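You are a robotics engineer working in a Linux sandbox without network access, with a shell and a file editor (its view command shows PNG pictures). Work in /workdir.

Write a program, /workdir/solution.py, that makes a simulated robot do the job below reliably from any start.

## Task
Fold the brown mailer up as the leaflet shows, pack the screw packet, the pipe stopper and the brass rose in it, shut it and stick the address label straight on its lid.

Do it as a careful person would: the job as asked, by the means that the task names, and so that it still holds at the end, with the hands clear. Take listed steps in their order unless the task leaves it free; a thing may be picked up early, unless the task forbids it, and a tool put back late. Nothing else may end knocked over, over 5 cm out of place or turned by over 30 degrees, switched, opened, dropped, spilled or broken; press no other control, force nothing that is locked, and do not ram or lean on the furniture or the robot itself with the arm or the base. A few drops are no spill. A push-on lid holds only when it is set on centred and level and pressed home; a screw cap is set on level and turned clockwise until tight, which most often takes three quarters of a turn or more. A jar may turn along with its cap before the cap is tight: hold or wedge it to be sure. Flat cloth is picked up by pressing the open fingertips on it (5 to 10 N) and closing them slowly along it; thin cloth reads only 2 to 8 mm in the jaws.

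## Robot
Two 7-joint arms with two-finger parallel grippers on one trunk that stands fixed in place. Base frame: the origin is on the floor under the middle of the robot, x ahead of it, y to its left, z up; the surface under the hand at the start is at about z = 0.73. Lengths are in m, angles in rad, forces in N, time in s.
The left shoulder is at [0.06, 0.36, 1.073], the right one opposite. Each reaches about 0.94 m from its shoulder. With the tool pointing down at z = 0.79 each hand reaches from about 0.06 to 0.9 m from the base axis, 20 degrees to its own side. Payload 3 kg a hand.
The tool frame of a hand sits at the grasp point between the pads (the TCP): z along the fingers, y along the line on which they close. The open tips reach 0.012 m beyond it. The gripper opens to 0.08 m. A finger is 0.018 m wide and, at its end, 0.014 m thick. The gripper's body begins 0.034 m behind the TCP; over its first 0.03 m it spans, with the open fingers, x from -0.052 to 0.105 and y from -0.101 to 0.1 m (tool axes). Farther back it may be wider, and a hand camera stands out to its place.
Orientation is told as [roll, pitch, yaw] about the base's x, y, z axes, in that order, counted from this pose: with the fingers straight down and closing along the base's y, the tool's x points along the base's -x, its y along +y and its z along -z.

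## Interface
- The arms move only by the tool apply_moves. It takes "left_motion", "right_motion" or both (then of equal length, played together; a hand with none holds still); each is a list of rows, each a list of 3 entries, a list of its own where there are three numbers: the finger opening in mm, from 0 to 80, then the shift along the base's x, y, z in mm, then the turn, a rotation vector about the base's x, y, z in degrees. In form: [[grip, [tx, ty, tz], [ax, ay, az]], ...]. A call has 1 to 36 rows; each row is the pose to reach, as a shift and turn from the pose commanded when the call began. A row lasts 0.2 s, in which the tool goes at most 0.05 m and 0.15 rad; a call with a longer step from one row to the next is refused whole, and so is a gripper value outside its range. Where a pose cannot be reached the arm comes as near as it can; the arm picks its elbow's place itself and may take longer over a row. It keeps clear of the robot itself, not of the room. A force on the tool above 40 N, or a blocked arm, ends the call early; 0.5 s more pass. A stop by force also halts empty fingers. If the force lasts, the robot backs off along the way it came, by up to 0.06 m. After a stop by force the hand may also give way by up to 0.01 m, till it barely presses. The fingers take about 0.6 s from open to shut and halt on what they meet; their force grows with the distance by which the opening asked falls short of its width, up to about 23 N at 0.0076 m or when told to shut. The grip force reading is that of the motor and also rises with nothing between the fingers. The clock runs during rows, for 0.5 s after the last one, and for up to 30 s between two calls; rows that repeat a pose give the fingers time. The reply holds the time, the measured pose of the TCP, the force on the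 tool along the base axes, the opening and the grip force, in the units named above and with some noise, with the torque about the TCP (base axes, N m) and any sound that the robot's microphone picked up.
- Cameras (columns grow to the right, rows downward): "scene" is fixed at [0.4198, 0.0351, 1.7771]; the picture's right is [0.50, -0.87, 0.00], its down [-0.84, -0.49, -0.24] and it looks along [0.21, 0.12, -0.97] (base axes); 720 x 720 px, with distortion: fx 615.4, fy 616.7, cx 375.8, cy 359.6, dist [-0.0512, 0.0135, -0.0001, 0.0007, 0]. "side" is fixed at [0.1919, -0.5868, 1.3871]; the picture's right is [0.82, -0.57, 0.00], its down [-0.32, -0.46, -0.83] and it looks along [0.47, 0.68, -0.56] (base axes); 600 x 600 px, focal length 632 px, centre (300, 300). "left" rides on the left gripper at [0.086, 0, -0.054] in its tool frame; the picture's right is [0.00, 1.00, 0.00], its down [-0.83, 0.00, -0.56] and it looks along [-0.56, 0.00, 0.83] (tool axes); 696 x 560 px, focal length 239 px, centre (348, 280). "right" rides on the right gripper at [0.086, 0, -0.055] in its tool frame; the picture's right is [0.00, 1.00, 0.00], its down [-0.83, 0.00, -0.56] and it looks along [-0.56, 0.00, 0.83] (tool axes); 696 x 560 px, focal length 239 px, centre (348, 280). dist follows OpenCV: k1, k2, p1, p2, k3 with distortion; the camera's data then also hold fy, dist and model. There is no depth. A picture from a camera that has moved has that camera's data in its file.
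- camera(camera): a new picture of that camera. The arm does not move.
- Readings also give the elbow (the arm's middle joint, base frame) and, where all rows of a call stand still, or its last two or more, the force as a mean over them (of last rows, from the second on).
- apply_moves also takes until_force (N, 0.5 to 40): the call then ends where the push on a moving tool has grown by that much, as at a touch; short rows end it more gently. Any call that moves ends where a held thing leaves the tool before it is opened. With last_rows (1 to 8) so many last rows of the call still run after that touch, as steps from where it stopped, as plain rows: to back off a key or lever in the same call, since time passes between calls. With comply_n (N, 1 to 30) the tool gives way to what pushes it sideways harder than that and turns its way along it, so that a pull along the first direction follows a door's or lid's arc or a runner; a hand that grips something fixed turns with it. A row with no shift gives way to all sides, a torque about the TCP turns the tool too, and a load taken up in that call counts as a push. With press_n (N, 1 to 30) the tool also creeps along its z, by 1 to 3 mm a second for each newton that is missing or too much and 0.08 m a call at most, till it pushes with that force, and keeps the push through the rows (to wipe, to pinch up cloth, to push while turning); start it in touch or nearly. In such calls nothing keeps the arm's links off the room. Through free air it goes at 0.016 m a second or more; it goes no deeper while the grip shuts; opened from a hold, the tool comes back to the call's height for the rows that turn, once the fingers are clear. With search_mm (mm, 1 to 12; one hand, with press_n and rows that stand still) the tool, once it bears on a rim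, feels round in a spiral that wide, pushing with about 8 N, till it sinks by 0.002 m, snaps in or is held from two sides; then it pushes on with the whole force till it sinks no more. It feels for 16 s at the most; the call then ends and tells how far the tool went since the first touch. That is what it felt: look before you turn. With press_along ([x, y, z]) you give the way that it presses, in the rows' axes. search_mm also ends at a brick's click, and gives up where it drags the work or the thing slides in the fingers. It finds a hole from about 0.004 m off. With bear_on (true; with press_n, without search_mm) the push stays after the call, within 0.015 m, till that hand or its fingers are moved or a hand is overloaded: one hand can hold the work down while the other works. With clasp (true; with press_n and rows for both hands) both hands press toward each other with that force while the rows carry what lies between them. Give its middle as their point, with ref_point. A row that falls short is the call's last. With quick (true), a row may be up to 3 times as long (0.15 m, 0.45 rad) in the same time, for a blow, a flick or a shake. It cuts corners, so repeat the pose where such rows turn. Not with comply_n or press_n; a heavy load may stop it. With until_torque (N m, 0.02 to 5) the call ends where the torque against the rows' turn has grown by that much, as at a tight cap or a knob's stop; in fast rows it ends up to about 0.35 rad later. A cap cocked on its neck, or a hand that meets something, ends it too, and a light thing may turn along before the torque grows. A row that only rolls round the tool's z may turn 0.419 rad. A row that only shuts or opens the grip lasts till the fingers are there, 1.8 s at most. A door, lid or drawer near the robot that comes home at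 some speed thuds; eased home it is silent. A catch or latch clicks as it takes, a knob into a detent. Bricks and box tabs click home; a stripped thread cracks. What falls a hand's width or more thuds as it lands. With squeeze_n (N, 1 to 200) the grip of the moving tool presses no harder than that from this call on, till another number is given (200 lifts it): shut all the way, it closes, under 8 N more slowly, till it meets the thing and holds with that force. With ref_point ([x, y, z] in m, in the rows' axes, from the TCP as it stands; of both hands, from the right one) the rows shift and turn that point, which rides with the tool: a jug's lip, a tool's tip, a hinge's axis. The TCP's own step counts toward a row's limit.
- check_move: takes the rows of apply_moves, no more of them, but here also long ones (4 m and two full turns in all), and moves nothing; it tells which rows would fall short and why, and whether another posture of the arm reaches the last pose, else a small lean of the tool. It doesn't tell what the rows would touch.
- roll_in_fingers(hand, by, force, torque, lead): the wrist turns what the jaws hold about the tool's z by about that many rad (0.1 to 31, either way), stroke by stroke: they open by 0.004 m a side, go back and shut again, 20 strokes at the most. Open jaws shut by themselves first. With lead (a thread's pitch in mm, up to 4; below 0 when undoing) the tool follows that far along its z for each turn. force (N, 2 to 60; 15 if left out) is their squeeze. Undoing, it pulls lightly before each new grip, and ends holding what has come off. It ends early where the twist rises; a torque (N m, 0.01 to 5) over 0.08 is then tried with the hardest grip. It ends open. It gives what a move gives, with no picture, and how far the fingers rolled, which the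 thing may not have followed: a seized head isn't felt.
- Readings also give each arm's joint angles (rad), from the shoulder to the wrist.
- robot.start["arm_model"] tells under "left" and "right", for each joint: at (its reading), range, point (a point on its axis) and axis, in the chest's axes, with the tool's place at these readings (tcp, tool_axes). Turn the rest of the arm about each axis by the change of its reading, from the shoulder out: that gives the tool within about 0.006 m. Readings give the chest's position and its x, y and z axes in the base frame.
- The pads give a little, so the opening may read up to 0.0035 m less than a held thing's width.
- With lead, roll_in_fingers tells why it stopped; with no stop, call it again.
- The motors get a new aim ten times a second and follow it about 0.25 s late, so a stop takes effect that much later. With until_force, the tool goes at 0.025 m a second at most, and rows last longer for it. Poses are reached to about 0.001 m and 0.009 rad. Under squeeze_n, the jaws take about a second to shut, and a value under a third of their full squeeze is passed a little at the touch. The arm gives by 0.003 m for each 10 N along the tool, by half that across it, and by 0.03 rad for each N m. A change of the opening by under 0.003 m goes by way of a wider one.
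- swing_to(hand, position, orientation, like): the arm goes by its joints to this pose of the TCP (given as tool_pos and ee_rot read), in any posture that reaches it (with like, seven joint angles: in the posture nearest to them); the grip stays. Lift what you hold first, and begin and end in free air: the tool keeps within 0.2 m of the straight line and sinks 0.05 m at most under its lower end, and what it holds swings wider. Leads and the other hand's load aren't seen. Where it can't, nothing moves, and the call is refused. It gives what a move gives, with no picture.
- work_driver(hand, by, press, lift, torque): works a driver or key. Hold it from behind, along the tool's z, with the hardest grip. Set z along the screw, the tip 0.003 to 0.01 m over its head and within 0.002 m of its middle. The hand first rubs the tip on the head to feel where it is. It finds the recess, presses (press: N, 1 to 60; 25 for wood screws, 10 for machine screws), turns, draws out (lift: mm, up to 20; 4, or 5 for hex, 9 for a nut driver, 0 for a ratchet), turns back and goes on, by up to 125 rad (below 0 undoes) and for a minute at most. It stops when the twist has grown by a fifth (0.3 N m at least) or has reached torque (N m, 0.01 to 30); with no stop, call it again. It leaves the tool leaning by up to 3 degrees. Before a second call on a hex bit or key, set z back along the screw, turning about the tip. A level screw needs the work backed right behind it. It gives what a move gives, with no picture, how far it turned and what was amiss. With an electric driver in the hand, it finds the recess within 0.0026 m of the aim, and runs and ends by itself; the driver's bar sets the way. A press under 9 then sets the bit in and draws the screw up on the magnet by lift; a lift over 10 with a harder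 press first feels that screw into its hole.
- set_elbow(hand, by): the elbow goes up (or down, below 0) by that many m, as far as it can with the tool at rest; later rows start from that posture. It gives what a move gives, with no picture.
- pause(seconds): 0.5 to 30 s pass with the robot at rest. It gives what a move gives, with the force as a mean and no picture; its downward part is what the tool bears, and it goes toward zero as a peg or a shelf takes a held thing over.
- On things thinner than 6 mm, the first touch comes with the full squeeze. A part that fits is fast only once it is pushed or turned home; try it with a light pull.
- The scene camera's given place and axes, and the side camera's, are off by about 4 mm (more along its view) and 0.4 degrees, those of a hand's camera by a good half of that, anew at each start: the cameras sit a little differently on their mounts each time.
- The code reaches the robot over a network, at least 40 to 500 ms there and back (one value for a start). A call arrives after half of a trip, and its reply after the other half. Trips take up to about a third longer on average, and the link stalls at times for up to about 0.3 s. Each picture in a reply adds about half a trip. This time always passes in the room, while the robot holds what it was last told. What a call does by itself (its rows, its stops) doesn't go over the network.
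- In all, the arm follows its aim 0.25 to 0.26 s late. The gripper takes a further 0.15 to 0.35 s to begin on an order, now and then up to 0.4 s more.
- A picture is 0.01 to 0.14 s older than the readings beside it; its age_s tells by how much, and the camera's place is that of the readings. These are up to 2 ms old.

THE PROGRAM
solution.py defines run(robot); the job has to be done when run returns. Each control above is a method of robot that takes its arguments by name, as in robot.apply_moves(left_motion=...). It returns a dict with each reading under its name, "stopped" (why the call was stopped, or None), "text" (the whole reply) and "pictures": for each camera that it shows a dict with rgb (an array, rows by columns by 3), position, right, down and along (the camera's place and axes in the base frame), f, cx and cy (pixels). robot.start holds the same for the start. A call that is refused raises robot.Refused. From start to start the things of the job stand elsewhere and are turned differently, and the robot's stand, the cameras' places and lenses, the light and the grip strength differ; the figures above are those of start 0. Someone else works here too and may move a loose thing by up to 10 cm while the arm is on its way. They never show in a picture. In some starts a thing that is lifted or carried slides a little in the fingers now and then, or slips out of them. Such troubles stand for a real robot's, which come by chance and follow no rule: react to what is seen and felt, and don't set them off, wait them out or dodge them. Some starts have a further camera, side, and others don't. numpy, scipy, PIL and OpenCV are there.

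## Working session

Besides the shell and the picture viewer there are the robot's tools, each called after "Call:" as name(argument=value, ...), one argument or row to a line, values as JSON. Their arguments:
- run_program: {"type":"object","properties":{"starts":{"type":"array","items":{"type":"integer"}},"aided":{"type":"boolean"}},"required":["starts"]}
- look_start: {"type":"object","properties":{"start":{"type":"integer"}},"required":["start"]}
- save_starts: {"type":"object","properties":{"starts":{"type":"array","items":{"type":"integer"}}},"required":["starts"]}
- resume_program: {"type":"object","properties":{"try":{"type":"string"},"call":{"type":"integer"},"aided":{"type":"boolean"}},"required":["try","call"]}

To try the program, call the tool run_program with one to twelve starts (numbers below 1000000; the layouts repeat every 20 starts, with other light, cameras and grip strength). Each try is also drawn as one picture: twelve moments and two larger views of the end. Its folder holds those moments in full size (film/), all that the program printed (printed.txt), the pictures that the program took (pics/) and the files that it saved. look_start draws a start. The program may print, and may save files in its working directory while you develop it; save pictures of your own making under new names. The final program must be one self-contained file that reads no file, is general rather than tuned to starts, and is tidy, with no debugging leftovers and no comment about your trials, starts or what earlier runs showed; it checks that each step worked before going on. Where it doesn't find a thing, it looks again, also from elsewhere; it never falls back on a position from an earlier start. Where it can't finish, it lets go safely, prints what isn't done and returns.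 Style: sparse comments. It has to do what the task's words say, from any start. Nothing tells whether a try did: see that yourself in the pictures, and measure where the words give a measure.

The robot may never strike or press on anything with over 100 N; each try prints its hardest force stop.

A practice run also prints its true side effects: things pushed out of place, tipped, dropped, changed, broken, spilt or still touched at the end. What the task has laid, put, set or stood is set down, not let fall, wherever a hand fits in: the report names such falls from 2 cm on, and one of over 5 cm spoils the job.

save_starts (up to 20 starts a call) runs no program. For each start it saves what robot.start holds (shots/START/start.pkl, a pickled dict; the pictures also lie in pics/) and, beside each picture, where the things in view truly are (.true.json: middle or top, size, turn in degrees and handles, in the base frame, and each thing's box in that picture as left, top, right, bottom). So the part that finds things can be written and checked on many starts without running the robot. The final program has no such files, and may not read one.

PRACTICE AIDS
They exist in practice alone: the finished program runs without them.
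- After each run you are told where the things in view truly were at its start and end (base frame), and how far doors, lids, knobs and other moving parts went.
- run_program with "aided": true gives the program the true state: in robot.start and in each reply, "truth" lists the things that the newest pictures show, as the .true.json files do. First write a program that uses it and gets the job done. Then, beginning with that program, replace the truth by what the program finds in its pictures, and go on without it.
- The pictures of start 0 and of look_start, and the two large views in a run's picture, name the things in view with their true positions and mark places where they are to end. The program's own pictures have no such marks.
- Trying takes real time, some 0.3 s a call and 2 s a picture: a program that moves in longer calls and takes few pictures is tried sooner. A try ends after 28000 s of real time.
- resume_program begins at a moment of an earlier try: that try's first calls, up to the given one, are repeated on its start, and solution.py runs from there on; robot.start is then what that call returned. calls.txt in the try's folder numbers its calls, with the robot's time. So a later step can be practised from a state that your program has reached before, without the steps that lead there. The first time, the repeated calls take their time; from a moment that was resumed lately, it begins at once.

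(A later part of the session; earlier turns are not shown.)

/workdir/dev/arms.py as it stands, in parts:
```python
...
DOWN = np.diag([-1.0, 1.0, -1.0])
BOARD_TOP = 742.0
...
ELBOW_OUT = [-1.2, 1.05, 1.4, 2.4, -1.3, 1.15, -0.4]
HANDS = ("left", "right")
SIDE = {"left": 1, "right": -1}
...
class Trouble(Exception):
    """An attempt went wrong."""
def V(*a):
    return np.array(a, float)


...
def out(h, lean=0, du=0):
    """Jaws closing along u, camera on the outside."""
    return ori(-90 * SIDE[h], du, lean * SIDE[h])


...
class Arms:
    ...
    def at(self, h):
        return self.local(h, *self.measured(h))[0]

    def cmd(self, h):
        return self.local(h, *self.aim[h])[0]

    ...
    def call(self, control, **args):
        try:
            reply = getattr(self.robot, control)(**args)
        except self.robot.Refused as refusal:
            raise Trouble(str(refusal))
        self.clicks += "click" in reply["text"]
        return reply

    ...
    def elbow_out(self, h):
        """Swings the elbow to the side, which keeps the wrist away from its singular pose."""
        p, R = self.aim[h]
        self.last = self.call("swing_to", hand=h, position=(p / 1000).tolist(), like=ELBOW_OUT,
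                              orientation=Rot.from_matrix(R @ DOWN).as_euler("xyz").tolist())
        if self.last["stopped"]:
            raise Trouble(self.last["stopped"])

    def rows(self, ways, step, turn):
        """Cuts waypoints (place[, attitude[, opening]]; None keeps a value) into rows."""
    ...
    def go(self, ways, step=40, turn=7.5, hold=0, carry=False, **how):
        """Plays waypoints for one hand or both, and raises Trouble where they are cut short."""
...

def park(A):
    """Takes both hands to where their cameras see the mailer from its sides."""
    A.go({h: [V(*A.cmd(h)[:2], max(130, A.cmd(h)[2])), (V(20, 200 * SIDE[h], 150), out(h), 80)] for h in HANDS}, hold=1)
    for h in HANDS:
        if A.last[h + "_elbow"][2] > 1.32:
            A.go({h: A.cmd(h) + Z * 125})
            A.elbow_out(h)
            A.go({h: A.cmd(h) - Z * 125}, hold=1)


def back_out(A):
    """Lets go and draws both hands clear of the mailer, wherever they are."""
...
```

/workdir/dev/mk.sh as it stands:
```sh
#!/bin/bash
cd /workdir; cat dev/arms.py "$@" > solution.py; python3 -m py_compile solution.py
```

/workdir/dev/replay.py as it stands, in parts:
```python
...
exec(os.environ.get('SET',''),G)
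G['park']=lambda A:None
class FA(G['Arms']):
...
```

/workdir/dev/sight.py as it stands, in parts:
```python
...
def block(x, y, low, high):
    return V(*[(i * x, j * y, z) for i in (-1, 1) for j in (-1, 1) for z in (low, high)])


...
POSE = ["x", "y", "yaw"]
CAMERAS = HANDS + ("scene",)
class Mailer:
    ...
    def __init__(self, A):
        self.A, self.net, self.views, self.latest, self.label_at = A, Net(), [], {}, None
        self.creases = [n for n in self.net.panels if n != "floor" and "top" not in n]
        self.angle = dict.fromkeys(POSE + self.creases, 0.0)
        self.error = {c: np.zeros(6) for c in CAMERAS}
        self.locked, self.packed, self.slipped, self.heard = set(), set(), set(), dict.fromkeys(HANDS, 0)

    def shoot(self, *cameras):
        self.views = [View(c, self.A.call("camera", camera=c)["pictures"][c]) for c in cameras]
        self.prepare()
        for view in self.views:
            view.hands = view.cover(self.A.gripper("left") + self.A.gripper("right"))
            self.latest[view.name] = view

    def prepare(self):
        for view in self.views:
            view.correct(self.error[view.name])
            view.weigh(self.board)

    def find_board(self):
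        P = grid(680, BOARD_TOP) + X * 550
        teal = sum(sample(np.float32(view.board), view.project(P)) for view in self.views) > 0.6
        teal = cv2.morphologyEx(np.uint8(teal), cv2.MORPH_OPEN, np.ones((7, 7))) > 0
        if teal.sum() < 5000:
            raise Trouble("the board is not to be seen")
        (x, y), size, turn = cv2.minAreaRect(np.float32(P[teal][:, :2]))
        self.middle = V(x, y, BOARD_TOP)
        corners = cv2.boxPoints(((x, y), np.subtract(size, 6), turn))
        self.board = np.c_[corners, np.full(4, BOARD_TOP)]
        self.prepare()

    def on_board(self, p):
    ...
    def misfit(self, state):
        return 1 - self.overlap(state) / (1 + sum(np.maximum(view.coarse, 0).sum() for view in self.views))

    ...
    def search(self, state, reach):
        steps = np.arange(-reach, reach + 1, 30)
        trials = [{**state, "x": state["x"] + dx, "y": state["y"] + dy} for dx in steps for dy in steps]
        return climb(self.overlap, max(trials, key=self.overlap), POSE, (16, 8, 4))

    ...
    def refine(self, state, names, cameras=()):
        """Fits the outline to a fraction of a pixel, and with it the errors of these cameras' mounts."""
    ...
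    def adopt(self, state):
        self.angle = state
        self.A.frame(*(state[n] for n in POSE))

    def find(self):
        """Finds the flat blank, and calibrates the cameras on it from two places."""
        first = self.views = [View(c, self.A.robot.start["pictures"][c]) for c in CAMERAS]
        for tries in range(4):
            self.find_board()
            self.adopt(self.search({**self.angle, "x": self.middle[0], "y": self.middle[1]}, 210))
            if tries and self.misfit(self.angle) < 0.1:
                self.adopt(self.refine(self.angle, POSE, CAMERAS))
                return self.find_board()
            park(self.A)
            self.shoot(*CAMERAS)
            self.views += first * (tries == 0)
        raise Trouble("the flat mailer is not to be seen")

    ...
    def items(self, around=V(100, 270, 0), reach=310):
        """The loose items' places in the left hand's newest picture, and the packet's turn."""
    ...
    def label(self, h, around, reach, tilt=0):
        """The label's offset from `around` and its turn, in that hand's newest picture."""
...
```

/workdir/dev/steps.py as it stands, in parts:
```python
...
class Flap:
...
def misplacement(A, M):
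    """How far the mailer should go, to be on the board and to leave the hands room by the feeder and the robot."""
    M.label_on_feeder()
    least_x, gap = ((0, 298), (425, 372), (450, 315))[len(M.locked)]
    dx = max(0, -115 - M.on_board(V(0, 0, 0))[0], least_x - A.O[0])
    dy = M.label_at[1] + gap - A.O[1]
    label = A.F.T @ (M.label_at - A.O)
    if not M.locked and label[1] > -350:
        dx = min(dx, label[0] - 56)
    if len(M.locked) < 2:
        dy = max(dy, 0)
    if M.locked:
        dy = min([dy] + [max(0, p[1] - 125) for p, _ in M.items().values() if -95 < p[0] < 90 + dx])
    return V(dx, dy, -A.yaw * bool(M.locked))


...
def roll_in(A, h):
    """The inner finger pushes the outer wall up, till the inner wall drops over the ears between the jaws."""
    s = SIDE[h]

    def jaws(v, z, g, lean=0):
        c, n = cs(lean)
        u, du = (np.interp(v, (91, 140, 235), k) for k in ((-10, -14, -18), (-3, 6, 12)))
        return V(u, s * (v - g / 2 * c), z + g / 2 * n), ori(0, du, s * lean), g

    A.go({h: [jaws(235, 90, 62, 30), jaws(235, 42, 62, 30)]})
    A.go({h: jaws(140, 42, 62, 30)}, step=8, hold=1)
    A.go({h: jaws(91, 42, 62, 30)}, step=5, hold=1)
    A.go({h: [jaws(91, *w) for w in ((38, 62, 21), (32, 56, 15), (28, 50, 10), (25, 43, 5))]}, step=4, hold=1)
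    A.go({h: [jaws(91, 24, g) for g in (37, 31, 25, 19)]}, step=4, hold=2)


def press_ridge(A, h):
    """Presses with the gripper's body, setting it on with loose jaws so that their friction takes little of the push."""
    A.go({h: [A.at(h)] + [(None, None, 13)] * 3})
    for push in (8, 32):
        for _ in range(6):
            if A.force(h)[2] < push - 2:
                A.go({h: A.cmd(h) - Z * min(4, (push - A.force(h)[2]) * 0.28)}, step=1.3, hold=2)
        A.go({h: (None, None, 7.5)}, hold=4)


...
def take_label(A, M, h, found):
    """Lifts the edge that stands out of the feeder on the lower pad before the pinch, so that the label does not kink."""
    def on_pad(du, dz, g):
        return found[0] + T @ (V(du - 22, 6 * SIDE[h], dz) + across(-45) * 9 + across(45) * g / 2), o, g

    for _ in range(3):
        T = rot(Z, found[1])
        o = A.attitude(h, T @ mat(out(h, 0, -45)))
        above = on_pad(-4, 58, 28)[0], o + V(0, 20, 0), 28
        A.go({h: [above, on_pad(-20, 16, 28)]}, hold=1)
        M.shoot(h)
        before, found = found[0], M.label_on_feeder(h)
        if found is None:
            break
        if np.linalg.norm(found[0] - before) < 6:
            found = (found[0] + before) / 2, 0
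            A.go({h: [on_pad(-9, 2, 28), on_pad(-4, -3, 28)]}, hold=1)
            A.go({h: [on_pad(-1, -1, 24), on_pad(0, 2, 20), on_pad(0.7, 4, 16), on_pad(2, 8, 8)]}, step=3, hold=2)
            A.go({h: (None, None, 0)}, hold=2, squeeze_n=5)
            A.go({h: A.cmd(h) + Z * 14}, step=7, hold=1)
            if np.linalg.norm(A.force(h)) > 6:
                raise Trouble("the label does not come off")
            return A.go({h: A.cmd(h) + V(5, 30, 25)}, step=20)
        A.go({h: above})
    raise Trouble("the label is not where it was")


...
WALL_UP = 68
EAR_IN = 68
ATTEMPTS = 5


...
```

```bash
cd /workdir; for d in runs/089_*; do echo -n "${d##*t}: "; grep '^press_ridge:903' $d/moves.txt | awk 'NR%2==0' | sed -E 's/.* (c[0-9]) .*\|([LR]) (\[[^]]*\]) d[^F]*(F\[[^]]*\]) (w[0-9]*).*/\2 \1 \3 \4 \5/' | tr '\n' ' '; echo; done;  awk '/^lock_side left/{c++} c==1' runs/089_start117/moves.txt | grep '^press_ridge\|^lock_side:' | sed -n 17,21p | cut -c1-300; echo; awk '/^lock_side left/{c++} c==1' runs/089_start112/moves.txt | grep '^press_ridge\|^lock_side:' | sed -n 7,19p | cut -c1-70,140-260
```

```text
100: L c1 [-4.7,85.7,15.5] F[-5,7,29] w10 R c2 [-6.7,-84.7,15.5] F[-9,-9,32] w10 
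101: L c1 [-5.3,84.3,15.5] F[-3,8,31] w10 
102: L c1 [-3.2,84.7,15.5] F[-3,8,31] w10 R c2 [-4.2,-86.3,15.4] F[-8,-6,32] w10 
103: L c1 [-3.9,84.8,15.7] F[-3,9,32] w9 R c2 [-5.4,-85.5,15.3] F[-6,-3,32] w9 
106: 
108: L c1 [-3.5,83.3,15.4] F[-1,10,30] w10 R c2 [-6.6,-83.6,15.4] F[-7,-4,33] w10 
111: 
112: L c1 [-4.7,83.9,15.4] F[-2,7,31] w10 R c2 [-6.4,-85.4,15.6] F[-6,-5,31] w9 
114: L c1 [-4.4,82.1,15.5] F[-4,7,30] w10 R c2 [-5.1,-85.0,15.4] F[-6,-4,33] w10 
115: L c1 [-4.7,83.9,15.6] F[-3,6,30] w9 R c2 [-8.3,-84.5,15.5] F[-4,-8,32] w9 
117: L c1 [-6.8,84.0,16.5] F[-3,8,31] w9 R c2 [-6.7,-85.2,15.4] F[-6,-7,34] w10 
119: L c1 [-4.7,84.2,15.5] F[-3,7,31] w10 R c2 [-5.4,-84.9,15.3] F[-7,-9,32] w9 
press_ridge:902 t415 c0 |L [-7.2,84.5,17.5] d[1,0,-14] F[-4,10,29] w9 e1.15 q1.9,-1.4,1.1,1.5 |r [0.2,-167.0,4.8] d[0,-1,-7] F[1,-2,20] w50
press_ridge:902 t416 c1 |L [-6.9,84.1,16.6] d[1,0,-14] F[-5,9,31] w9 e1.15 q1.9,-1.4,1.1,1.5 |r [0.2,-167.1,4.8] d[0,-1,-7] F[0,-2,20] w50 heard: click
press_ridge:903 t418 c1 |L [-6.8,84.0,16.5] d[1,1,-14] F[-3,8,31] w9 e1.15 q1.9,-1.4,1.1,1.5 |r [0.2,-167.2,4.8] d[0,-1,-7] F[0,-2,20] w50
lock_side:939 t422 c1 |L [-1.1,198.3,131.8] d[1,2,-2] F[0,0,0] w36 e1.22 q2.2,-1.2,1.2,1.3 |r [0.2,-167.1,4.8] d[0,-1,-7] F[-1,-3,21] w50
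lock_side:943 t423 c1 |l [-0.8,198.5,131.3] d[1,2,-1] F[-1,0,0] w36 |R [-0.3,-166.3,29.6] d[0,-1,0] F[-1,0,0] w50 e1.21 q2.5,-1.4,0.7,-0.7

press_ridge:898 t397 c1 |L [-6.0,83.5,22.0] d[0,1,1] F[1,0,2] w13 e1.1
press_ridge:902 t398 c1 |L [-5.4,83.1,21.0] d[0,1,0] F[0,0,-1] w13 e1.
press_ridge:902 t400 c1 |L [-5.5,83.5,18.6] d[0,1,0] F[0,0,-1] w13 e1.
press_ridge:902 t401 c1 |L [-5.4,82.3,16.7] d[0,2,-1] F[-1,1,3] w14 e1
press_ridge:902 t403 c1 |L [-5.3,82.8,16.6] d[0,1,-2] F[-1,-1,6] w13 e
press_ridge:903 t405 c1 |L [-5.1,84.5,16.4] d[0,0,-2] F[-1,4,7] w10 e1
press_ridge:902 t407 c1 |L [-5.1,84.4,16.3] d[0,0,-6] F[0,3,18] w10 e1
press_ridge:902 t408 c1 |L [-4.9,84.2,15.6] d[-1,0,-9] F[-4,9,23] w10 
press_ridge:902 t410 c1 |L [-4.8,84.0,15.5] d[-1,0,-11] F[-5,7,30] w100
press_ridge:902 t411 c1 |L [-4.8,84.0,15.4] d[-1,0,-12] F[-3,7,32] w10
press_ridge:903 t413 c1 |L [-4.7,83.9,15.4] d[-1,0,-12] F[-2,7,31] w10
lock_side:939 t416 c1 |L [-0.3,200.5,130.0] d[0,-1,0] F[0,-1,0] w36 e1
lock_side:943 t418 c1 |l [-0.1,200.6,129.7] d[0,-1,0] F[1,0,0] w36 |R 
```

```bash
cd /workdir; python3 - <<'E'
import re
def sub(f,a,b):
    s=open(f).read(); assert s.count(a)==1,(f,a,s.count(a)); open(f,'w').write(s.replace(a,b))
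sub('dev/arms.py','''        self.last = self.call("swing_to", hand=h, position=(p / 1000).tolist(), like=ELBOW_OUT,
                              orientation=Rot.from_matrix(R @ DOWN).as_euler("xyz").tolist())
''','''        try:
            self.last = self.call("swing_to", hand=h, position=(p / 1000).tolist(), like=ELBOW_OUT,
                                  orientation=Rot.from_matrix(R @ DOWN).as_euler("xyz").tolist())
        except Trouble:
            return
''')
sub('dev/arms.py','''def park(A):''','''def park(A, height=150):''')
sub('dev/arms.py','''(V(20, 200 * SIDE[h], 150), out(h), 80)] for h in HANDS}, hold=1)
    for h in HANDS:
        if A.last[h + "_elbow"][2] > 1.32:
            A.go({h: A.cmd(h) + Z * 125})
            A.elbow_out(h)
            A.go({h: A.cmd(h) - Z * 125}, hold=1)
''','''(V(20, 200 * SIDE[h], height), out(h), 80)] for h in HANDS}, hold=1)
    for h, s in SIDE.items():
        for away in (V(0, 0, 125), V(30, 70 * s, 150), V(-20, 120 * s, 135)):
            if A.last[h + "_elbow"][2] > 1.32:
                A.go({h: A.cmd(h) + away})
                A.elbow_out(h)
                A.go({h: A.cmd(h) - away}, hold=1)
''')
sub('dev/sight.py','''        teal = cv2.morphologyEx(np.uint8(teal), cv2.MORPH_OPEN, np.ones((7, 7))) > 0
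        if teal.sum() < 5000:
            raise Trouble("the board is not to be seen")
        (x, y), size, turn = cv2.minAreaRect(np.float32(P[teal][:, :2]))
        self.middle = V(x, y, BOARD_TOP)
        corners = cv2.boxPoints(((x, y), np.subtract(size, 6), turn))
        self.board = np.c_[corners, np.full(4, BOARD_TOP)]
        self.prepare()
''','''        patch = cv2.connectedComponents(cv2.morphologyEx(np.uint8(teal), cv2.MORPH_OPEN, np.ones((7, 7))))[1]
        teal = (patch > 0) & (np.bincount(patch.ravel())[patch] > 4000)
        if teal.any():
            (x, y), size, turn = cv2.minAreaRect(np.float32(P[teal][:, :2]))
            self.middle = V(x, y, BOARD_TOP)
            corners = cv2.boxPoints(((x, y), np.subtract(size, 6), turn))
            self.board = np.c_[corners, np.full(4, BOARD_TOP)]
            self.prepare()
        return teal.any()
''')
sub('dev/sight.py','''            self.find_board()
            self.adopt(self.search({**self.angle, "x": self.middle[0], "y": self.middle[1]}, 210))
            if tries and self.misfit(self.angle) < 0.1:
                self.adopt(self.refine(self.angle, POSE, CAMERAS))
                return self.find_board()
            park(self.A)
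            self.shoot(*CAMERAS)
''','''            try:
                if self.find_board():
                    self.adopt(self.search({**self.angle, "x": self.middle[0], "y": self.middle[1]}, 210))
                    if self.misfit(self.angle) < 0.1 * tries:
                        self.adopt(self.refine(self.angle, POSE, CAMERAS))
                        return self.find_board()
                    park(self.A, 150 + 25 * tries)
                else:
                    self.A.go({h: self.A.cmd(h) + V(-40, 60 * s, 20) for h, s in SIDE.items()}, hold=1)
            except Trouble:
                back_out(self.A)
            self.shoot(*CAMERAS)
''')
sub('dev/sight.py','''        self.error = {c: np.zeros(6) for c in CAMERAS}
''','''        self.error = {c: np.zeros(6) for c in CAMERAS}
        self.board = block(1, 1, BOARD_TOP, BOARD_TOP)
''')
sub('dev/steps.py','''    A.go({h: [jaws(235, 90, 62, 30), jaws(235, 42, 62, 30)]})
    A.go({h: jaws(140, 42, 62, 30)}, step=8, hold=1)
''','''    # The full lean comes only once the gripper's body is past the feeder.
    A.go({h: [jaws(241, 105, 62, 14), jaws(241, 63, 62, 14)]})
    A.go({h: [jaws(v, z, 62, lean) for v, z, lean in ((200, 63, 14), (160, 42, 30), (140, 42, 30))]}, step=8, hold=1)
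''')
sub('dev/steps.py','''    label = A.F.T @ (M.label_at - A.O)
    if not M.locked and label[1] > -350:
        dx = min(dx, label[0] - 56)
    if len(M.locked) < 2:
''','''    if len(M.locked) < 2:
''')
sub('dev/steps.py','''    return V(dx, dy, -A.yaw * bool(M.locked))
''','''    label = A.F.T @ (M.label_at - A.O)
    if len(M.locked) < 2 and label[1] - dy > -350:
        dx = min(dx, label[0] - 56)
    return V(dx, dy, -A.yaw * bool(M.locked))
''')
sub('dev/steps.py','''    press_ridge(A, h)
    A.go({h: [A.at(h) + Z]''','''    for _ in range(3):
        if A.at(h)[2] > SEATED:
            press_ridge(A, h)
    A.go({h: [A.at(h) + Z]''')
sub('dev/steps.py','''EAR_IN = 68
''','''EAR_IN = 68
SEATED = 16.1
''')
E
export OMP_NUM_THREADS=1; sed -i "s/G\['park'\]=lambda A:None/G['park']=lambda A,z=0:None/" dev/replay.py; python3 dev/replay.py runs/089_start111 runs/089_start101 runs/089_start112 | cut -c1-200; cat dev/mk.sh; bash dev/mk.sh dev/sight.py dev/steps.py dev/log.py
```

```text
089_start111 [ 0.05 -0.29 -0.32] mis0.01 [ 71. -65.] [ 2.  -1.8  1.8 -0.2  0.1  0.2] 3.4s
089_start101 [-0.44  1.07 -0.03] mis0.01 [74. -0.] [ 1.3 -2.8 -1.8  0.2  0.  -0.3] 2.8s
089_start112 [-0.45 -0.01  0.37] mis0.00 [74.  1.] [ 0.7 -0.8  1.8  0.2  0.2  0.4] 2.8s
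[-0.2831936   0.25854646  0.00750084] [0.2332448  0.58674637 0.2805071 ]
#!/bin/bash
cd /workdir; cat dev/arms.py "$@" > solution.py; python3 -m py_compile solution.py
```

Call:
run_program(
  starts=[121,131,126,135,124,125,127,129,130,133,136,138],
  aided=true,
)

```text
start 121: the program ran to its end; ended at 893 s after 360 calls; force stops 1, the hardest at 40 N; side effects: none; picture: runs/090_start121/film.png
truly, at the start (base frame, m): brown mailer middle [0.388, -0.04, 0.743], turned -90.0 degrees; screw packet middle [0.58, 0.282, 0.75], turned -101.0 degrees; brown mailer inside top [0.392, -0.04, 0.745], turned -90.0 degrees; pipe stopper middle [0.602, 0.148, 0.75], turned 93.0 degrees; brass rose middle [0.469, 0.335, 0.75], turned -179.0 degrees; address label middle [0.443, -0.34, 0.817], turned -90.0 degrees; brown mailer left inner wall middle [0.388, 0.143, 0.743], turned to -0.0 degrees (shut 90.0, open 0.0); brown mailer left wall top middle [0.388, 0.111, 0.743], turned to -0.0 degrees (shut 90.0, open 0.0); brown mailer left back ear middle [0.468, 0.068, 0.743], turned to 0.0 degrees (shut 90.0, open 0.0); brown mailer left lid wing middle [0.549, 0.059, 0.743], turned to 0.0 degrees (shut 90.0, open 0.0); brown mailer left outer wall middle [0.388, 0.078, 0.743], turned to 0.0 degrees (shut 90.0, open 0.0); brown mailer right lid wing middle [0.549, -0.138, 0.743], turned to 0.0 degrees (shut 90.0, open 0.0); brown mailer tuck flap middle [0.624, -0.04, 0.743], turned to -0.0 degrees (shut 90.0, open 0.0); brown mailer lid middle [0.548, -0.04, 0.743], turned to -0.0 degrees (shut 90.0, open 0.0); leaflet middle [0.831, -0.031, 0.863], turned -81.0 degrees; brown mailer right back ear middle [0.468, -0.147, 0.743], turned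 to 0.0 degrees (shut 90.0, open 0.0)
truly, at the end (base frame, m): brown mailer middle [0.456, -0.022, 0.743], turned -88.0 degrees; screw packet middle [0.483, -0.021, 0.753], turned -89.0 degrees; brown mailer inside top [0.46, -0.022, 0.745], turned -88.0 degrees; pipe stopper middle [0.442, 0.003, 0.753], turned 124.0 degrees; brass rose middle [0.444, -0.045, 0.753], turned -127.0 degrees; address label middle [0.455, -0.042, 0.802], turned -89.0 degrees; brown mailer left wall top middle [0.453, 0.063, 0.803], turned to 86.8 degrees (shut 90.0, open 0.0); brown mailer right wall top middle [0.459, -0.107, 0.803], turned to 83.4 degrees (shut 90.0, open 0.0); brown mailer left outer wall middle [0.453, 0.066, 0.773], turned to 89.5 degrees (shut 90.0, open 0.0); brown mailer right outer wall middle [0.459, -0.111, 0.773], turned to 89.6 degrees (shut 90.0, open 0.0); label feeder middle [0.504, -0.34, 0.779], turned -90.0 degrees; brown mailer left back ear middle [0.482, 0.064, 0.771], turned to 89.4 degrees (shut 90.0, open 0.0); brown mailer right back ear middle [0.487, -0.106, 0.771], turned to 89.5 degrees (shut 90.0, open 0.0); brown mailer left lid wing middle [0.455, 0.054, 0.779], turned to 90.8 degrees (shut 90.0, open 0.0); brown mailer right inner wall middle [0.459, -0.104, 0.775], turned to 95.9 degrees (shut 90.0, open 0.0); brown mailer left inner wall middle [0.453, 0.059, 0.774], turned to 92.5 degrees (shut 90.0, open 0.0)
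truly, parts that move: brown mailer left inner wall turns from 90 (shut) to 0 (open) degrees: -0 at the start, -7.6 to 108.9 on the way, 92.5 at the end; brown mailer left wall top turns from 90 (shut) to 0 (open) degrees: -0 at the start, -0.8 to 107.1 on the way, 86.8 at the end; brown mailer left back ear turns from 90 (shut) to 0 (open) degrees: 0 at the start, -21.8 to 148.4 on the way, 89.4 at the end; brown mailer left lid wing turns from 90 (shut) to 0 (open) degrees: 0 at the start, 0 to 168.5 on the way, 90.8 at the end; brown mailer left outer wall turns from 90 (shut) to 0 (open) degrees: 0 at the start, -0.7 to 90.4 on the way, 89.5 at the end; brown mailer right lid wing turns from 90 (shut) to 0 (open) degrees: 0 at the start, 0 to 172 on the way, 91.8 at the end; brown mailer tuck flap turns from 90 (shut) to 0 (open) degrees: -0 at the start, -0 to 112 on the way, 87.5 at the end; brown mailer lid turns from 90 (shut) to 0 (open) degrees: -0 at the start, -1.3 to 91.8 on the way, 91.8 at the end
done

start 131: the program ran to its end; ended at 826 s after 349 calls; force stops 1, the hardest at 45 N; side effects: none; picture: runs/090_start131/film.png
truly, at the start (base frame, m): brown mailer middle [0.443, -0.021, 0.743], turned -82.0 degrees; screw packet middle [0.692, 0.189, 0.75], turned -159.0 degrees; brown mailer inside top [0.447, -0.02, 0.745], turned -82.0 degrees; pipe stopper middle [0.531, 0.294, 0.75], turned 165.0 degrees; brass rose middle [0.606, 0.294, 0.75], turned -167.0 degrees; address label middle [0.496, -0.386, 0.817], turned -90.0 degrees; leaflet middle [0.846, -0.098, 0.863], turned -90.0 degrees; brown mailer right lid wing middle [0.615, -0.097, 0.743], turned to 0.0 degrees (shut 90.0, open 0.0); brown mailer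 right back ear middle [0.536, -0.117, 0.743], turned to 0.0 degrees (shut 90.0, open 0.0); label feeder middle [0.557, -0.386, 0.779], turned -90.0 degrees; brown mailer left inner wall middle [0.419, 0.161, 0.743], turned to -0.0 degrees (shut 90.0, open 0.0); brown mailer left wall top middle [0.423, 0.129, 0.743], turned to -0.0 degrees (shut 90.0, open 0.0); brown mailer left back ear middle [0.507, 0.096, 0.743], turned to 0.0 degrees (shut 90.0, open 0.0); brown mailer left lid wing middle [0.589, 0.098, 0.743], turned to 0.0 degrees (shut 90.0, open 0.0); brown mailer right inner wall middle [0.467, -0.202, 0.743], turned to -0.0 degrees (shut 90.0, open 0.0); teal job board middle [0.514, -0.086, 0.736], turned -90.0 degrees
truly, at the end (base frame, m): brown mailer middle [0.459, -0.072, 0.743], turned -87.0 degrees; screw packet middle [0.486, -0.07, 0.753], turned -87.0 degrees; brown mailer inside top [0.463, -0.072, 0.745], turned -87.0 degrees; pipe stopper middle [0.445, -0.046, 0.753], turned -143.0 degrees; brass rose middle [0.447, -0.106, 0.753], turned -135.0 degrees; address label middle [0.457, -0.094, 0.802], turned -87.0 degrees; brown mailer right wall top middle [0.463, -0.157, 0.803], turned to 88.3 degrees (shut 90.0, open 0.0); brown mailer left wall top middle [0.455, 0.013, 0.803], turned to 86.4 degrees (shut 90.0, open 0.0); brown mailer right outer wall middle [0.463, -0.16, 0.773], turned to 89.5 degrees (shut 90.0, open 0.0); brown mailer right back ear middle [0.491, -0.156, 0.771], turned to 89.5 degrees (shut 90.0, open 0.0); brown mailer right inner wall middle [0.463, -0.153, 0.774], turned to 91.0 degrees (shut 90.0, open 0.0); brown mailer right lid wing middle [0.464, -0.148, 0.779], turned to 92.3 degrees (shut 90.0, open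 0.0); brown mailer left outer wall middle [0.454, 0.017, 0.773], turned to 89.5 degrees (shut 90.0, open 0.0); brown mailer left back ear middle [0.483, 0.014, 0.771], turned to 89.5 degrees (shut 90.0, open 0.0); brown mailer right front ear middle [0.431, -0.159, 0.774], turned to 89.4 degrees (shut 90.0, open 0.0); brown mailer left lid wing middle [0.456, 0.005, 0.779], turned to 90.5 degrees (shut 90.0, open 0.0)
truly, parts that move: brown mailer right lid wing turns from 90 (shut) to 0 (open) degrees: 0 at the start, 0 to 172 on the way, 92.3 at the end; brown mailer right back ear turns from 90 (shut) to 0 (open) degrees: 0 at the start, -23 to 151.2 on the way, 89.5 at the end; brown mailer left inner wall turns from 90 (shut) to 0 (open) degrees: -0 at the start, -2 to 129.8 on the way, 92.9 at the end; brown mailer left wall top turns from 90 (shut) to 0 (open) degrees: -0 at the start, -0.9 to 90.6 on the way, 86.4 at the end; brown mailer left back ear turns from 90 (shut) to 0 (open) degrees: 0 at the start, -23 to 147.7 on the way, 89.5 at the end; brown mailer left lid wing turns from 90 (shut) to 0 (open) degrees: 0 at the start, 0 to 168 on the way, 90.5 at the end; brown mailer right inner wall turns from 90 (shut) to 0 (open) degrees: -0 at the start, -3.8 to 129.6 on the way, 91 at the end; brown mailer right wall top turns from 90 (shut) to 0 (open) degrees: -0 at the start, -0.9 to 91.1 on the way, 88.3 at the end
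done

start 126: the program ran to its end; ended at 829 s after 349 calls; force stops 0; side effects: none; picture: runs/090_start126/film.png
truly, at the start (base frame, m): brown mailer middle [0.488, 0.06, 0.743], turned -90.0 degrees; screw packet middle [0.6, 0.247, 0.75], turned 53.0 degrees; brown mailer inside top [0.492, 0.06, 0.745], turned -90.0 degrees; pipe stopper middle [0.542, 0.409, 0.75], turned -90.0 degrees; brass rose middle [0.61, 0.332, 0.75], turned 151.0 degrees; address label middle [0.543, -0.24, 0.817], turned -90.0 degrees; label feeder middle [0.604, -0.24, 0.779], turned -90.0 degrees; brown mailer right lid wing middle [0.649, -0.038, 0.743], turned to 0.0 degrees (shut 90.0, open 0.0); brown mailer right back ear middle [0.568, -0.047, 0.743], turned to 0.0 degrees (shut 90.0, open 0.0); brown mailer left inner wall middle [0.488, 0.243, 0.743], turned to -0.0 degrees (shut 90.0, open 0.0); brown mailer right wall top middle [0.488, -0.091, 0.743], turned to -0.0 degrees (shut 90.0, open 0.0); brown mailer right inner wall middle [0.488, -0.123, 0.743], turned to -0.0 degrees (shut 90.0, open 0.0); brown mailer right outer wall middle [0.488, -0.058, 0.743], turned to 0.0 degrees (shut 90.0, open 0.0); brown mailer left wall top middle [0.488, 0.211, 0.743], turned to -0.0 degrees (shut 90.0, open 0.0); brown mailer lid middle [0.648, 0.06, 0.743], turned to -0.0 degrees (shut 90.0, open 0.0); brown mailer back wall middle [0.569, 0.06, 0.743], turned to -0.0 degrees (shut 90.0, open 0.0)
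truly, at the end (base frame, m): brown mailer middle [0.479, 0.072, 0.743], turned -89.0 degrees; screw packet middle [0.506, 0.073, 0.753], turned 91.0 degrees; brown mailer inside top [0.483, 0.072, 0.745], turned -89.0 degrees; pipe stopper middle [0.466, 0.1, 0.753], turned -41.0 degrees; brass rose middle [0.466, 0.051, 0.753], turned -152.0 degrees; address label middle [0.481, 0.052, 0.802], turned -88.0 degrees; brown mailer right wall top middle [0.48, -0.013, 0.803], turned to 89.5 degrees (shut 90.0, open 0.0); brown mailer left wall top middle [0.477, 0.158, 0.803], turned to 90.0 degrees (shut 90.0, open 0.0); brown mailer right outer wall middle [0.48, -0.016, 0.773], turned to 89.5 degrees (shut 90.0, open 0.0); brown mailer left outer wall middle [0.477, 0.161, 0.773], turned to 89.5 degrees (shut 90.0, open 0.0); brown mailer right back ear middle [0.509, -0.012, 0.771], turned to 89.4 degrees (shut 90.0, open 0.0); brown mailer right lid wing middle [0.482, -0.005, 0.779], turned to 89.0 degrees (shut 90.0, open 0.0); brown mailer right inner wall middle [0.48, -0.009, 0.774], turned to 89.8 degrees (shut 90.0, open 0.0); brown mailer left back ear middle [0.506, 0.158, 0.771], turned to 89.4 degrees (shut 90.0, open 0.0); brown mailer left inner wall middle [0.477, 0.154, 0.774], turned to 89.3 degrees (shut 90.0, open 0.0); brown mailer left lid wing middle [0.479, 0.148, 0.779], turned to 93.2 degrees (shut 90.0, open 0.0)
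truly, parts that move: brown mailer right lid wing turns from 90 (shut) to 0 (open) degrees: 0 at the start, 0 to 172 on the way, 89 at the end; brown mailer right back ear turns from 90 (shut) to 0 (open) degrees: 0 at the start, -24.7 to 149.9 on the way, 89.4 at the end; brown mailer left inner wall turns from 90 (shut) to 0 (open) degrees: -0 at the start, -6.7 to 109.4 on the way, 89.3 at the end; brown mailer right wall top turns from 90 (shut) to 0 (open) degrees: -0 at the start, -0.9 to 103 on the way, 89.5 at the end; brown mailer right inner wall turns from 90 (shut) to 0 (open) degrees: -0 at the start, -0 to 109.1 on the way, 89.8 at the end; brown mailer right outer wall turns from 90 (shut) to 0 (open) degrees: 0 at the start, -0.3 to 90.4 on the way, 89.5 at the end; brown mailer left wall top turns from 90 (shut) to 0 (open) degrees: -0 at the start, -0.9 to 108.2 on the way, 90 at the end; brown mailer lid turns from 90 (shut) to 0 (open) degrees: -0 at the start, -1.3 to 92 on the way, 92 at the end
done

start 135: the program ran to its end; ended at 866 s after 334 calls; force stops 0; side effects: none; picture: runs/090_start135/film.png
truly, at the start (base frame, m): brown mailer middle [0.388, 0.01, 0.743], turned -90.0 degrees; screw packet middle [0.659, 0.309, 0.75], turned -112.0 degrees; brown mailer inside top [0.392, 0.01, 0.745], turned -90.0 degrees; pipe stopper middle [0.628, 0.192, 0.75], turned -22.0 degrees; brass rose middle [0.463, 0.374, 0.75], turned -45.0 degrees; address label middle [0.443, -0.29, 0.817], turned -90.0 degrees; brown mailer right outer wall middle [0.388, -0.108, 0.743], turned to 0.0 degrees (shut 90.0, open 0.0); brown mailer right back ear middle [0.468, -0.097, 0.743], turned to 0.0 degrees (shut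 90.0, open 0.0); brown mailer back wall middle [0.469, 0.01, 0.743], turned to -0.0 degrees (shut 90.0, open 0.0); brown mailer right wall top middle [0.388, -0.141, 0.743], turned to -0.0 degrees (shut 90.0, open 0.0); brown mailer right front ear middle [0.308, -0.097, 0.743], turned to -0.0 degrees (shut 90.0, open 0.0); teal job board middle [0.463, 0.01, 0.736], turned -90.0 degrees; brown mailer left inner wall middle [0.388, 0.193, 0.743], turned to -0.0 degrees (shut 90.0, open 0.0); brown mailer front wall middle [0.307, 0.01, 0.743], turned to 0.0 degrees (shut 90.0, open 0.0); brown mailer right inner wall middle [0.388, -0.173, 0.743], turned to -0.0 degrees (shut 90.0, open 0.0); brown mailer right lid wing middle [0.549, -0.088, 0.743], turned to 0.0 degrees (shut 90.0, open 0.0)
truly, at the end (base frame, m): brown mailer middle [0.454, 0.024, 0.743], turned -89.0 degrees; screw packet middle [0.482, 0.026, 0.753], turned -88.0 degrees; brown mailer inside top [0.458, 0.024, 0.745], turned -89.0 degrees; pipe stopper middle [0.439, 0.052, 0.753], turned -2.0 degrees; address label middle [0.453, 0.003, 0.802], turned -89.0 degrees; brown mailer right wall top middle [0.455, -0.061, 0.803], turned to 87.1 degrees (shut 90.0, open 0.0); brown mailer left wall top middle [0.453, 0.109, 0.803], turned to 88.1 degrees (shut 90.0, open 0.0); label feeder middle [0.504, -0.29, 0.779], turned -90.0 degrees; brown mailer right outer wall middle [0.455, -0.064, 0.773], turned to 89.5 degrees (shut 90.0, open 0.0); brown mailer left outer wall middle [0.453, 0.113, 0.773], turned to 89.5 degrees (shut 90.0, open 0.0); brown mailer right back ear middle [0.484, -0.061, 0.771], turned to 89.5 degrees (shut 90.0, open 0.0); brown mailer left back ear middle [0.482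, 0.11, 0.771], turned to 89.5 degrees (shut 90.0, open 0.0); brown mailer right inner wall middle [0.455, -0.057, 0.774], turned to 92.2 degrees (shut 90.0, open 0.0); brown mailer right lid wing middle [0.456, -0.052, 0.779], turned to 91.4 degrees (shut 90.0, open 0.0); brown mailer left lid wing middle [0.455, 0.101, 0.779], turned to 91.2 degrees (shut 90.0, open 0.0); brown mailer left inner wall middle [0.453, 0.106, 0.774], turned to 91.2 degrees (shut 90.0, open 0.0)
truly, parts that move: brown mailer right outer wall turns from 90 (shut) to 0 (open) degrees: 0 at the start, -1.6 to 90.5 on the way, 89.5 at the end; brown mailer right back ear turns from 90 (shut) to 0 (open) degrees: 0 at the start, -26.8 to 147.5 on the way, 89.5 at the end; brown mailer back wall turns from 90 (shut) to 0 (open) degrees: -0 at the start, -0.1 to 147.5 on the way, 91.1 at the end; brown mailer right wall top turns from 90 (shut) to 0 (open) degrees: -0 at the start, -0.9 to 91.3 on the way, 87.1 at the end; brown mailer right front ear turns from 90 (shut) to 0 (open) degrees: -0 at the start, -26 to 155.4 on the way, 89.4 at the end; brown mailer left inner wall turns from 90 (shut) to 0 (open) degrees: -0 at the start, -2 to 131 on the way, 91.2 at the end; brown mailer front wall turns from 90 (shut) to 0 (open) degrees: 0 at the start, 0 to 147.5 on the way, 83.5 at the end; brown mailer right inner wall turns from 90 (shut) to 0 (open) degrees: -0 at the start, -0 to 130.2 on the way, 92.2 at the end
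done

start 124: the program ran to its end; ended at 817 s after 347 calls; force stops 0; side effects: none; picture: runs/090_start124/film.png
truly, at the start (base frame, m): brown mailer middle [0.538, -0.04, 0.743], turned -90.0 degrees; screw packet middle [0.724, 0.279, 0.75], turned 75.0 degrees; brown mailer inside top [0.542, -0.04, 0.745], turned -90.0 degrees; pipe stopper middle [0.741, 0.197, 0.75], turned 131.0 degrees; brass rose middle [0.54, 0.261, 0.75], turned -79.0 degrees; address label middle [0.593, -0.34, 0.817], turned -90.0 degrees; brown mailer right back ear middle [0.618, -0.147, 0.743], turned to 0.0 degrees (shut 90.0, open 0.0); brown mailer left inner wall middle [0.538, 0.143, 0.743], turned to -0.0 degrees (shut 90.0, open 0.0); brown mailer right lid wing middle [0.699, -0.138, 0.743], turned to 0.0 degrees (shut 90.0, open 0.0); brown mailer right outer wall middle [0.538, -0.158, 0.743], turned to 0.0 degrees (shut 90.0, open 0.0); label feeder middle [0.654, -0.34, 0.779], turned -90.0 degrees; brown mailer right wall top middle [0.538, -0.191, 0.743], turned to -0.0 degrees (shut 90.0, open 0.0); brown mailer left wall top middle [0.538, 0.111, 0.743], turned to -0.0 degrees (shut 90.0, open 0.0); brown mailer right inner wall middle [0.538, -0.223, 0.743], turned to -0.0 degrees (shut 90.0, open 0.0); brown mailer back wall middle [0.619, -0.04, 0.743], turned to -0.0 degrees (shut 90.0, open 0.0); brown mailer lid middle [0.698, -0.04, 0.743], turned to -0.0 degrees (shut 90.0, open 0.0)
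truly, at the end (base frame, m): brown mailer middle [0.525, -0.027, 0.743], turned -88.0 degrees; screw packet middle [0.554, -0.026, 0.753], turned 90.0 degrees; brown mailer inside top [0.529, -0.027, 0.745], turned -88.0 degrees; pipe stopper middle [0.511, 0.0, 0.753], turned -178.0 degrees; brass rose middle [0.513, -0.057, 0.753], turned -27.0 degrees; address label middle [0.523, -0.049, 0.802], turned -89.0 degrees; brown mailer right wall top middle [0.528, -0.113, 0.803], turned to 86.0 degrees (shut 90.0, open 0.0); brown mailer left wall top middle [0.523, 0.058, 0.803], turned to 86.0 degrees (shut 90.0, open 0.0); brown mailer right outer wall middle [0.528, -0.116, 0.773], turned to 89.5 degrees (shut 90.0, open 0.0); brown mailer right back ear middle [0.556, -0.112, 0.771], turned to 89.5 degrees (shut 90.0, open 0.0); brown mailer right lid wing middle [0.529, -0.104, 0.779], turned to 91.1 degrees (shut 90.0, open 0.0); brown mailer right inner wall middle [0.528, -0.109, 0.774], turned to 93.3 degrees (shut 90.0, open 0.0); brown mailer left outer wall middle [0.523, 0.061, 0.773], turned to 89.5 degrees (shut 90.0, open 0.0); brown mailer right front ear middle [0.495, -0.113, 0.774], turned to 89.4 degrees (shut 90.0, open 0.0); brown mailer left back ear middle [0.551, 0.058, 0.771], turned to 89.5 degrees (shut 90.0, open 0.0); brown mailer left inner wall middle [0.523, 0.054, 0.774], turned to 93.3 degrees (shut 90.0, open 0.0)
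truly, parts that move: brown mailer right back ear turns from 90 (shut) to 0 (open) degrees: 0 at the start, -27.8 to 149.5 on the way, 89.5 at the end; brown mailer left inner wall turns from 90 (shut) to 0 (open) degrees: -0 at the start, -3.3 to 128.8 on the way, 93.3 at the end; brown mailer right lid wing turns from 90 (shut) to 0 (open) degrees: 0 at the start, 0 to 169.7 on the way, 91.1 at the end; brown mailer right outer wall turns from 90 (shut) to 0 (open) degrees: 0 at the start, -0.5 to 90.5 on the way, 89.5 at the end; brown mailer right wall top turns from 90 (shut) to 0 (open) degrees: -0 at the start, -0.8 to 90.4 on the way, 86 at the end; brown mailer left wall top turns from 90 (shut) to 0 (open) degrees: -0 at the start, -0.8 to 89.8 on the way, 86 at the end; brown mailer right inner wall turns from 90 (shut) to 0 (open) degrees: -0 at the start, -6.6 to 121.4 on the way, 93.3 at the end; brown mailer back wall turns from 90 (shut) to 0 (open) degrees: -0 at the start, -0.1 to 148.1 on the way, 91.2 at the end
done

start 125: the program ran to its end; ended at 955 s after 323 calls; force stops 0; side effects: none; picture: runs/090_start125/film.png
truly, at the start (base frame, m): brown mailer middle [0.491, -0.04, 0.743], turned -90.0 degrees; screw packet middle [0.659, 0.13, 0.75], turned 81.0 degrees; brown mailer inside top [0.495, -0.04, 0.745], turned -90.0 degrees; pipe stopper middle [0.449, 0.264, 0.75], turned 6.0 degrees; brass rose middle [0.59, 0.155, 0.75], turned -108.0 degrees; address label middle [0.546, -0.34, 0.817], turned -90.0 degrees; label feeder middle [0.607, -0.339, 0.779], turned -90.0 degrees; brown mailer right lid wing middle [0.651, -0.138, 0.743], turned to 0.0 degrees (shut 90.0, open 0.0); brown mailer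 right back ear middle [0.57, -0.147, 0.743], turned to 0.0 degrees (shut 90.0, open 0.0); brown mailer right wall top middle [0.491, -0.19, 0.743], turned to -0.0 degrees (shut 90.0, open 0.0); brown mailer right inner wall middle [0.491, -0.222, 0.743], turned to -0.0 degrees (shut 90.0, open 0.0); brown mailer lid middle [0.651, -0.039, 0.743], turned to -0.0 degrees (shut 90.0, open 0.0); brown mailer right outer wall middle [0.491, -0.158, 0.743], turned to 0.0 degrees (shut 90.0, open 0.0); brown mailer tuck flap middle [0.727, -0.039, 0.743], turned to -0.0 degrees (shut 90.0, open 0.0); brown mailer back wall middle [0.572, -0.04, 0.743], turned to -0.0 degrees (shut 90.0, open 0.0); teal job board middle [0.566, -0.04, 0.736], turned -90.0 degrees
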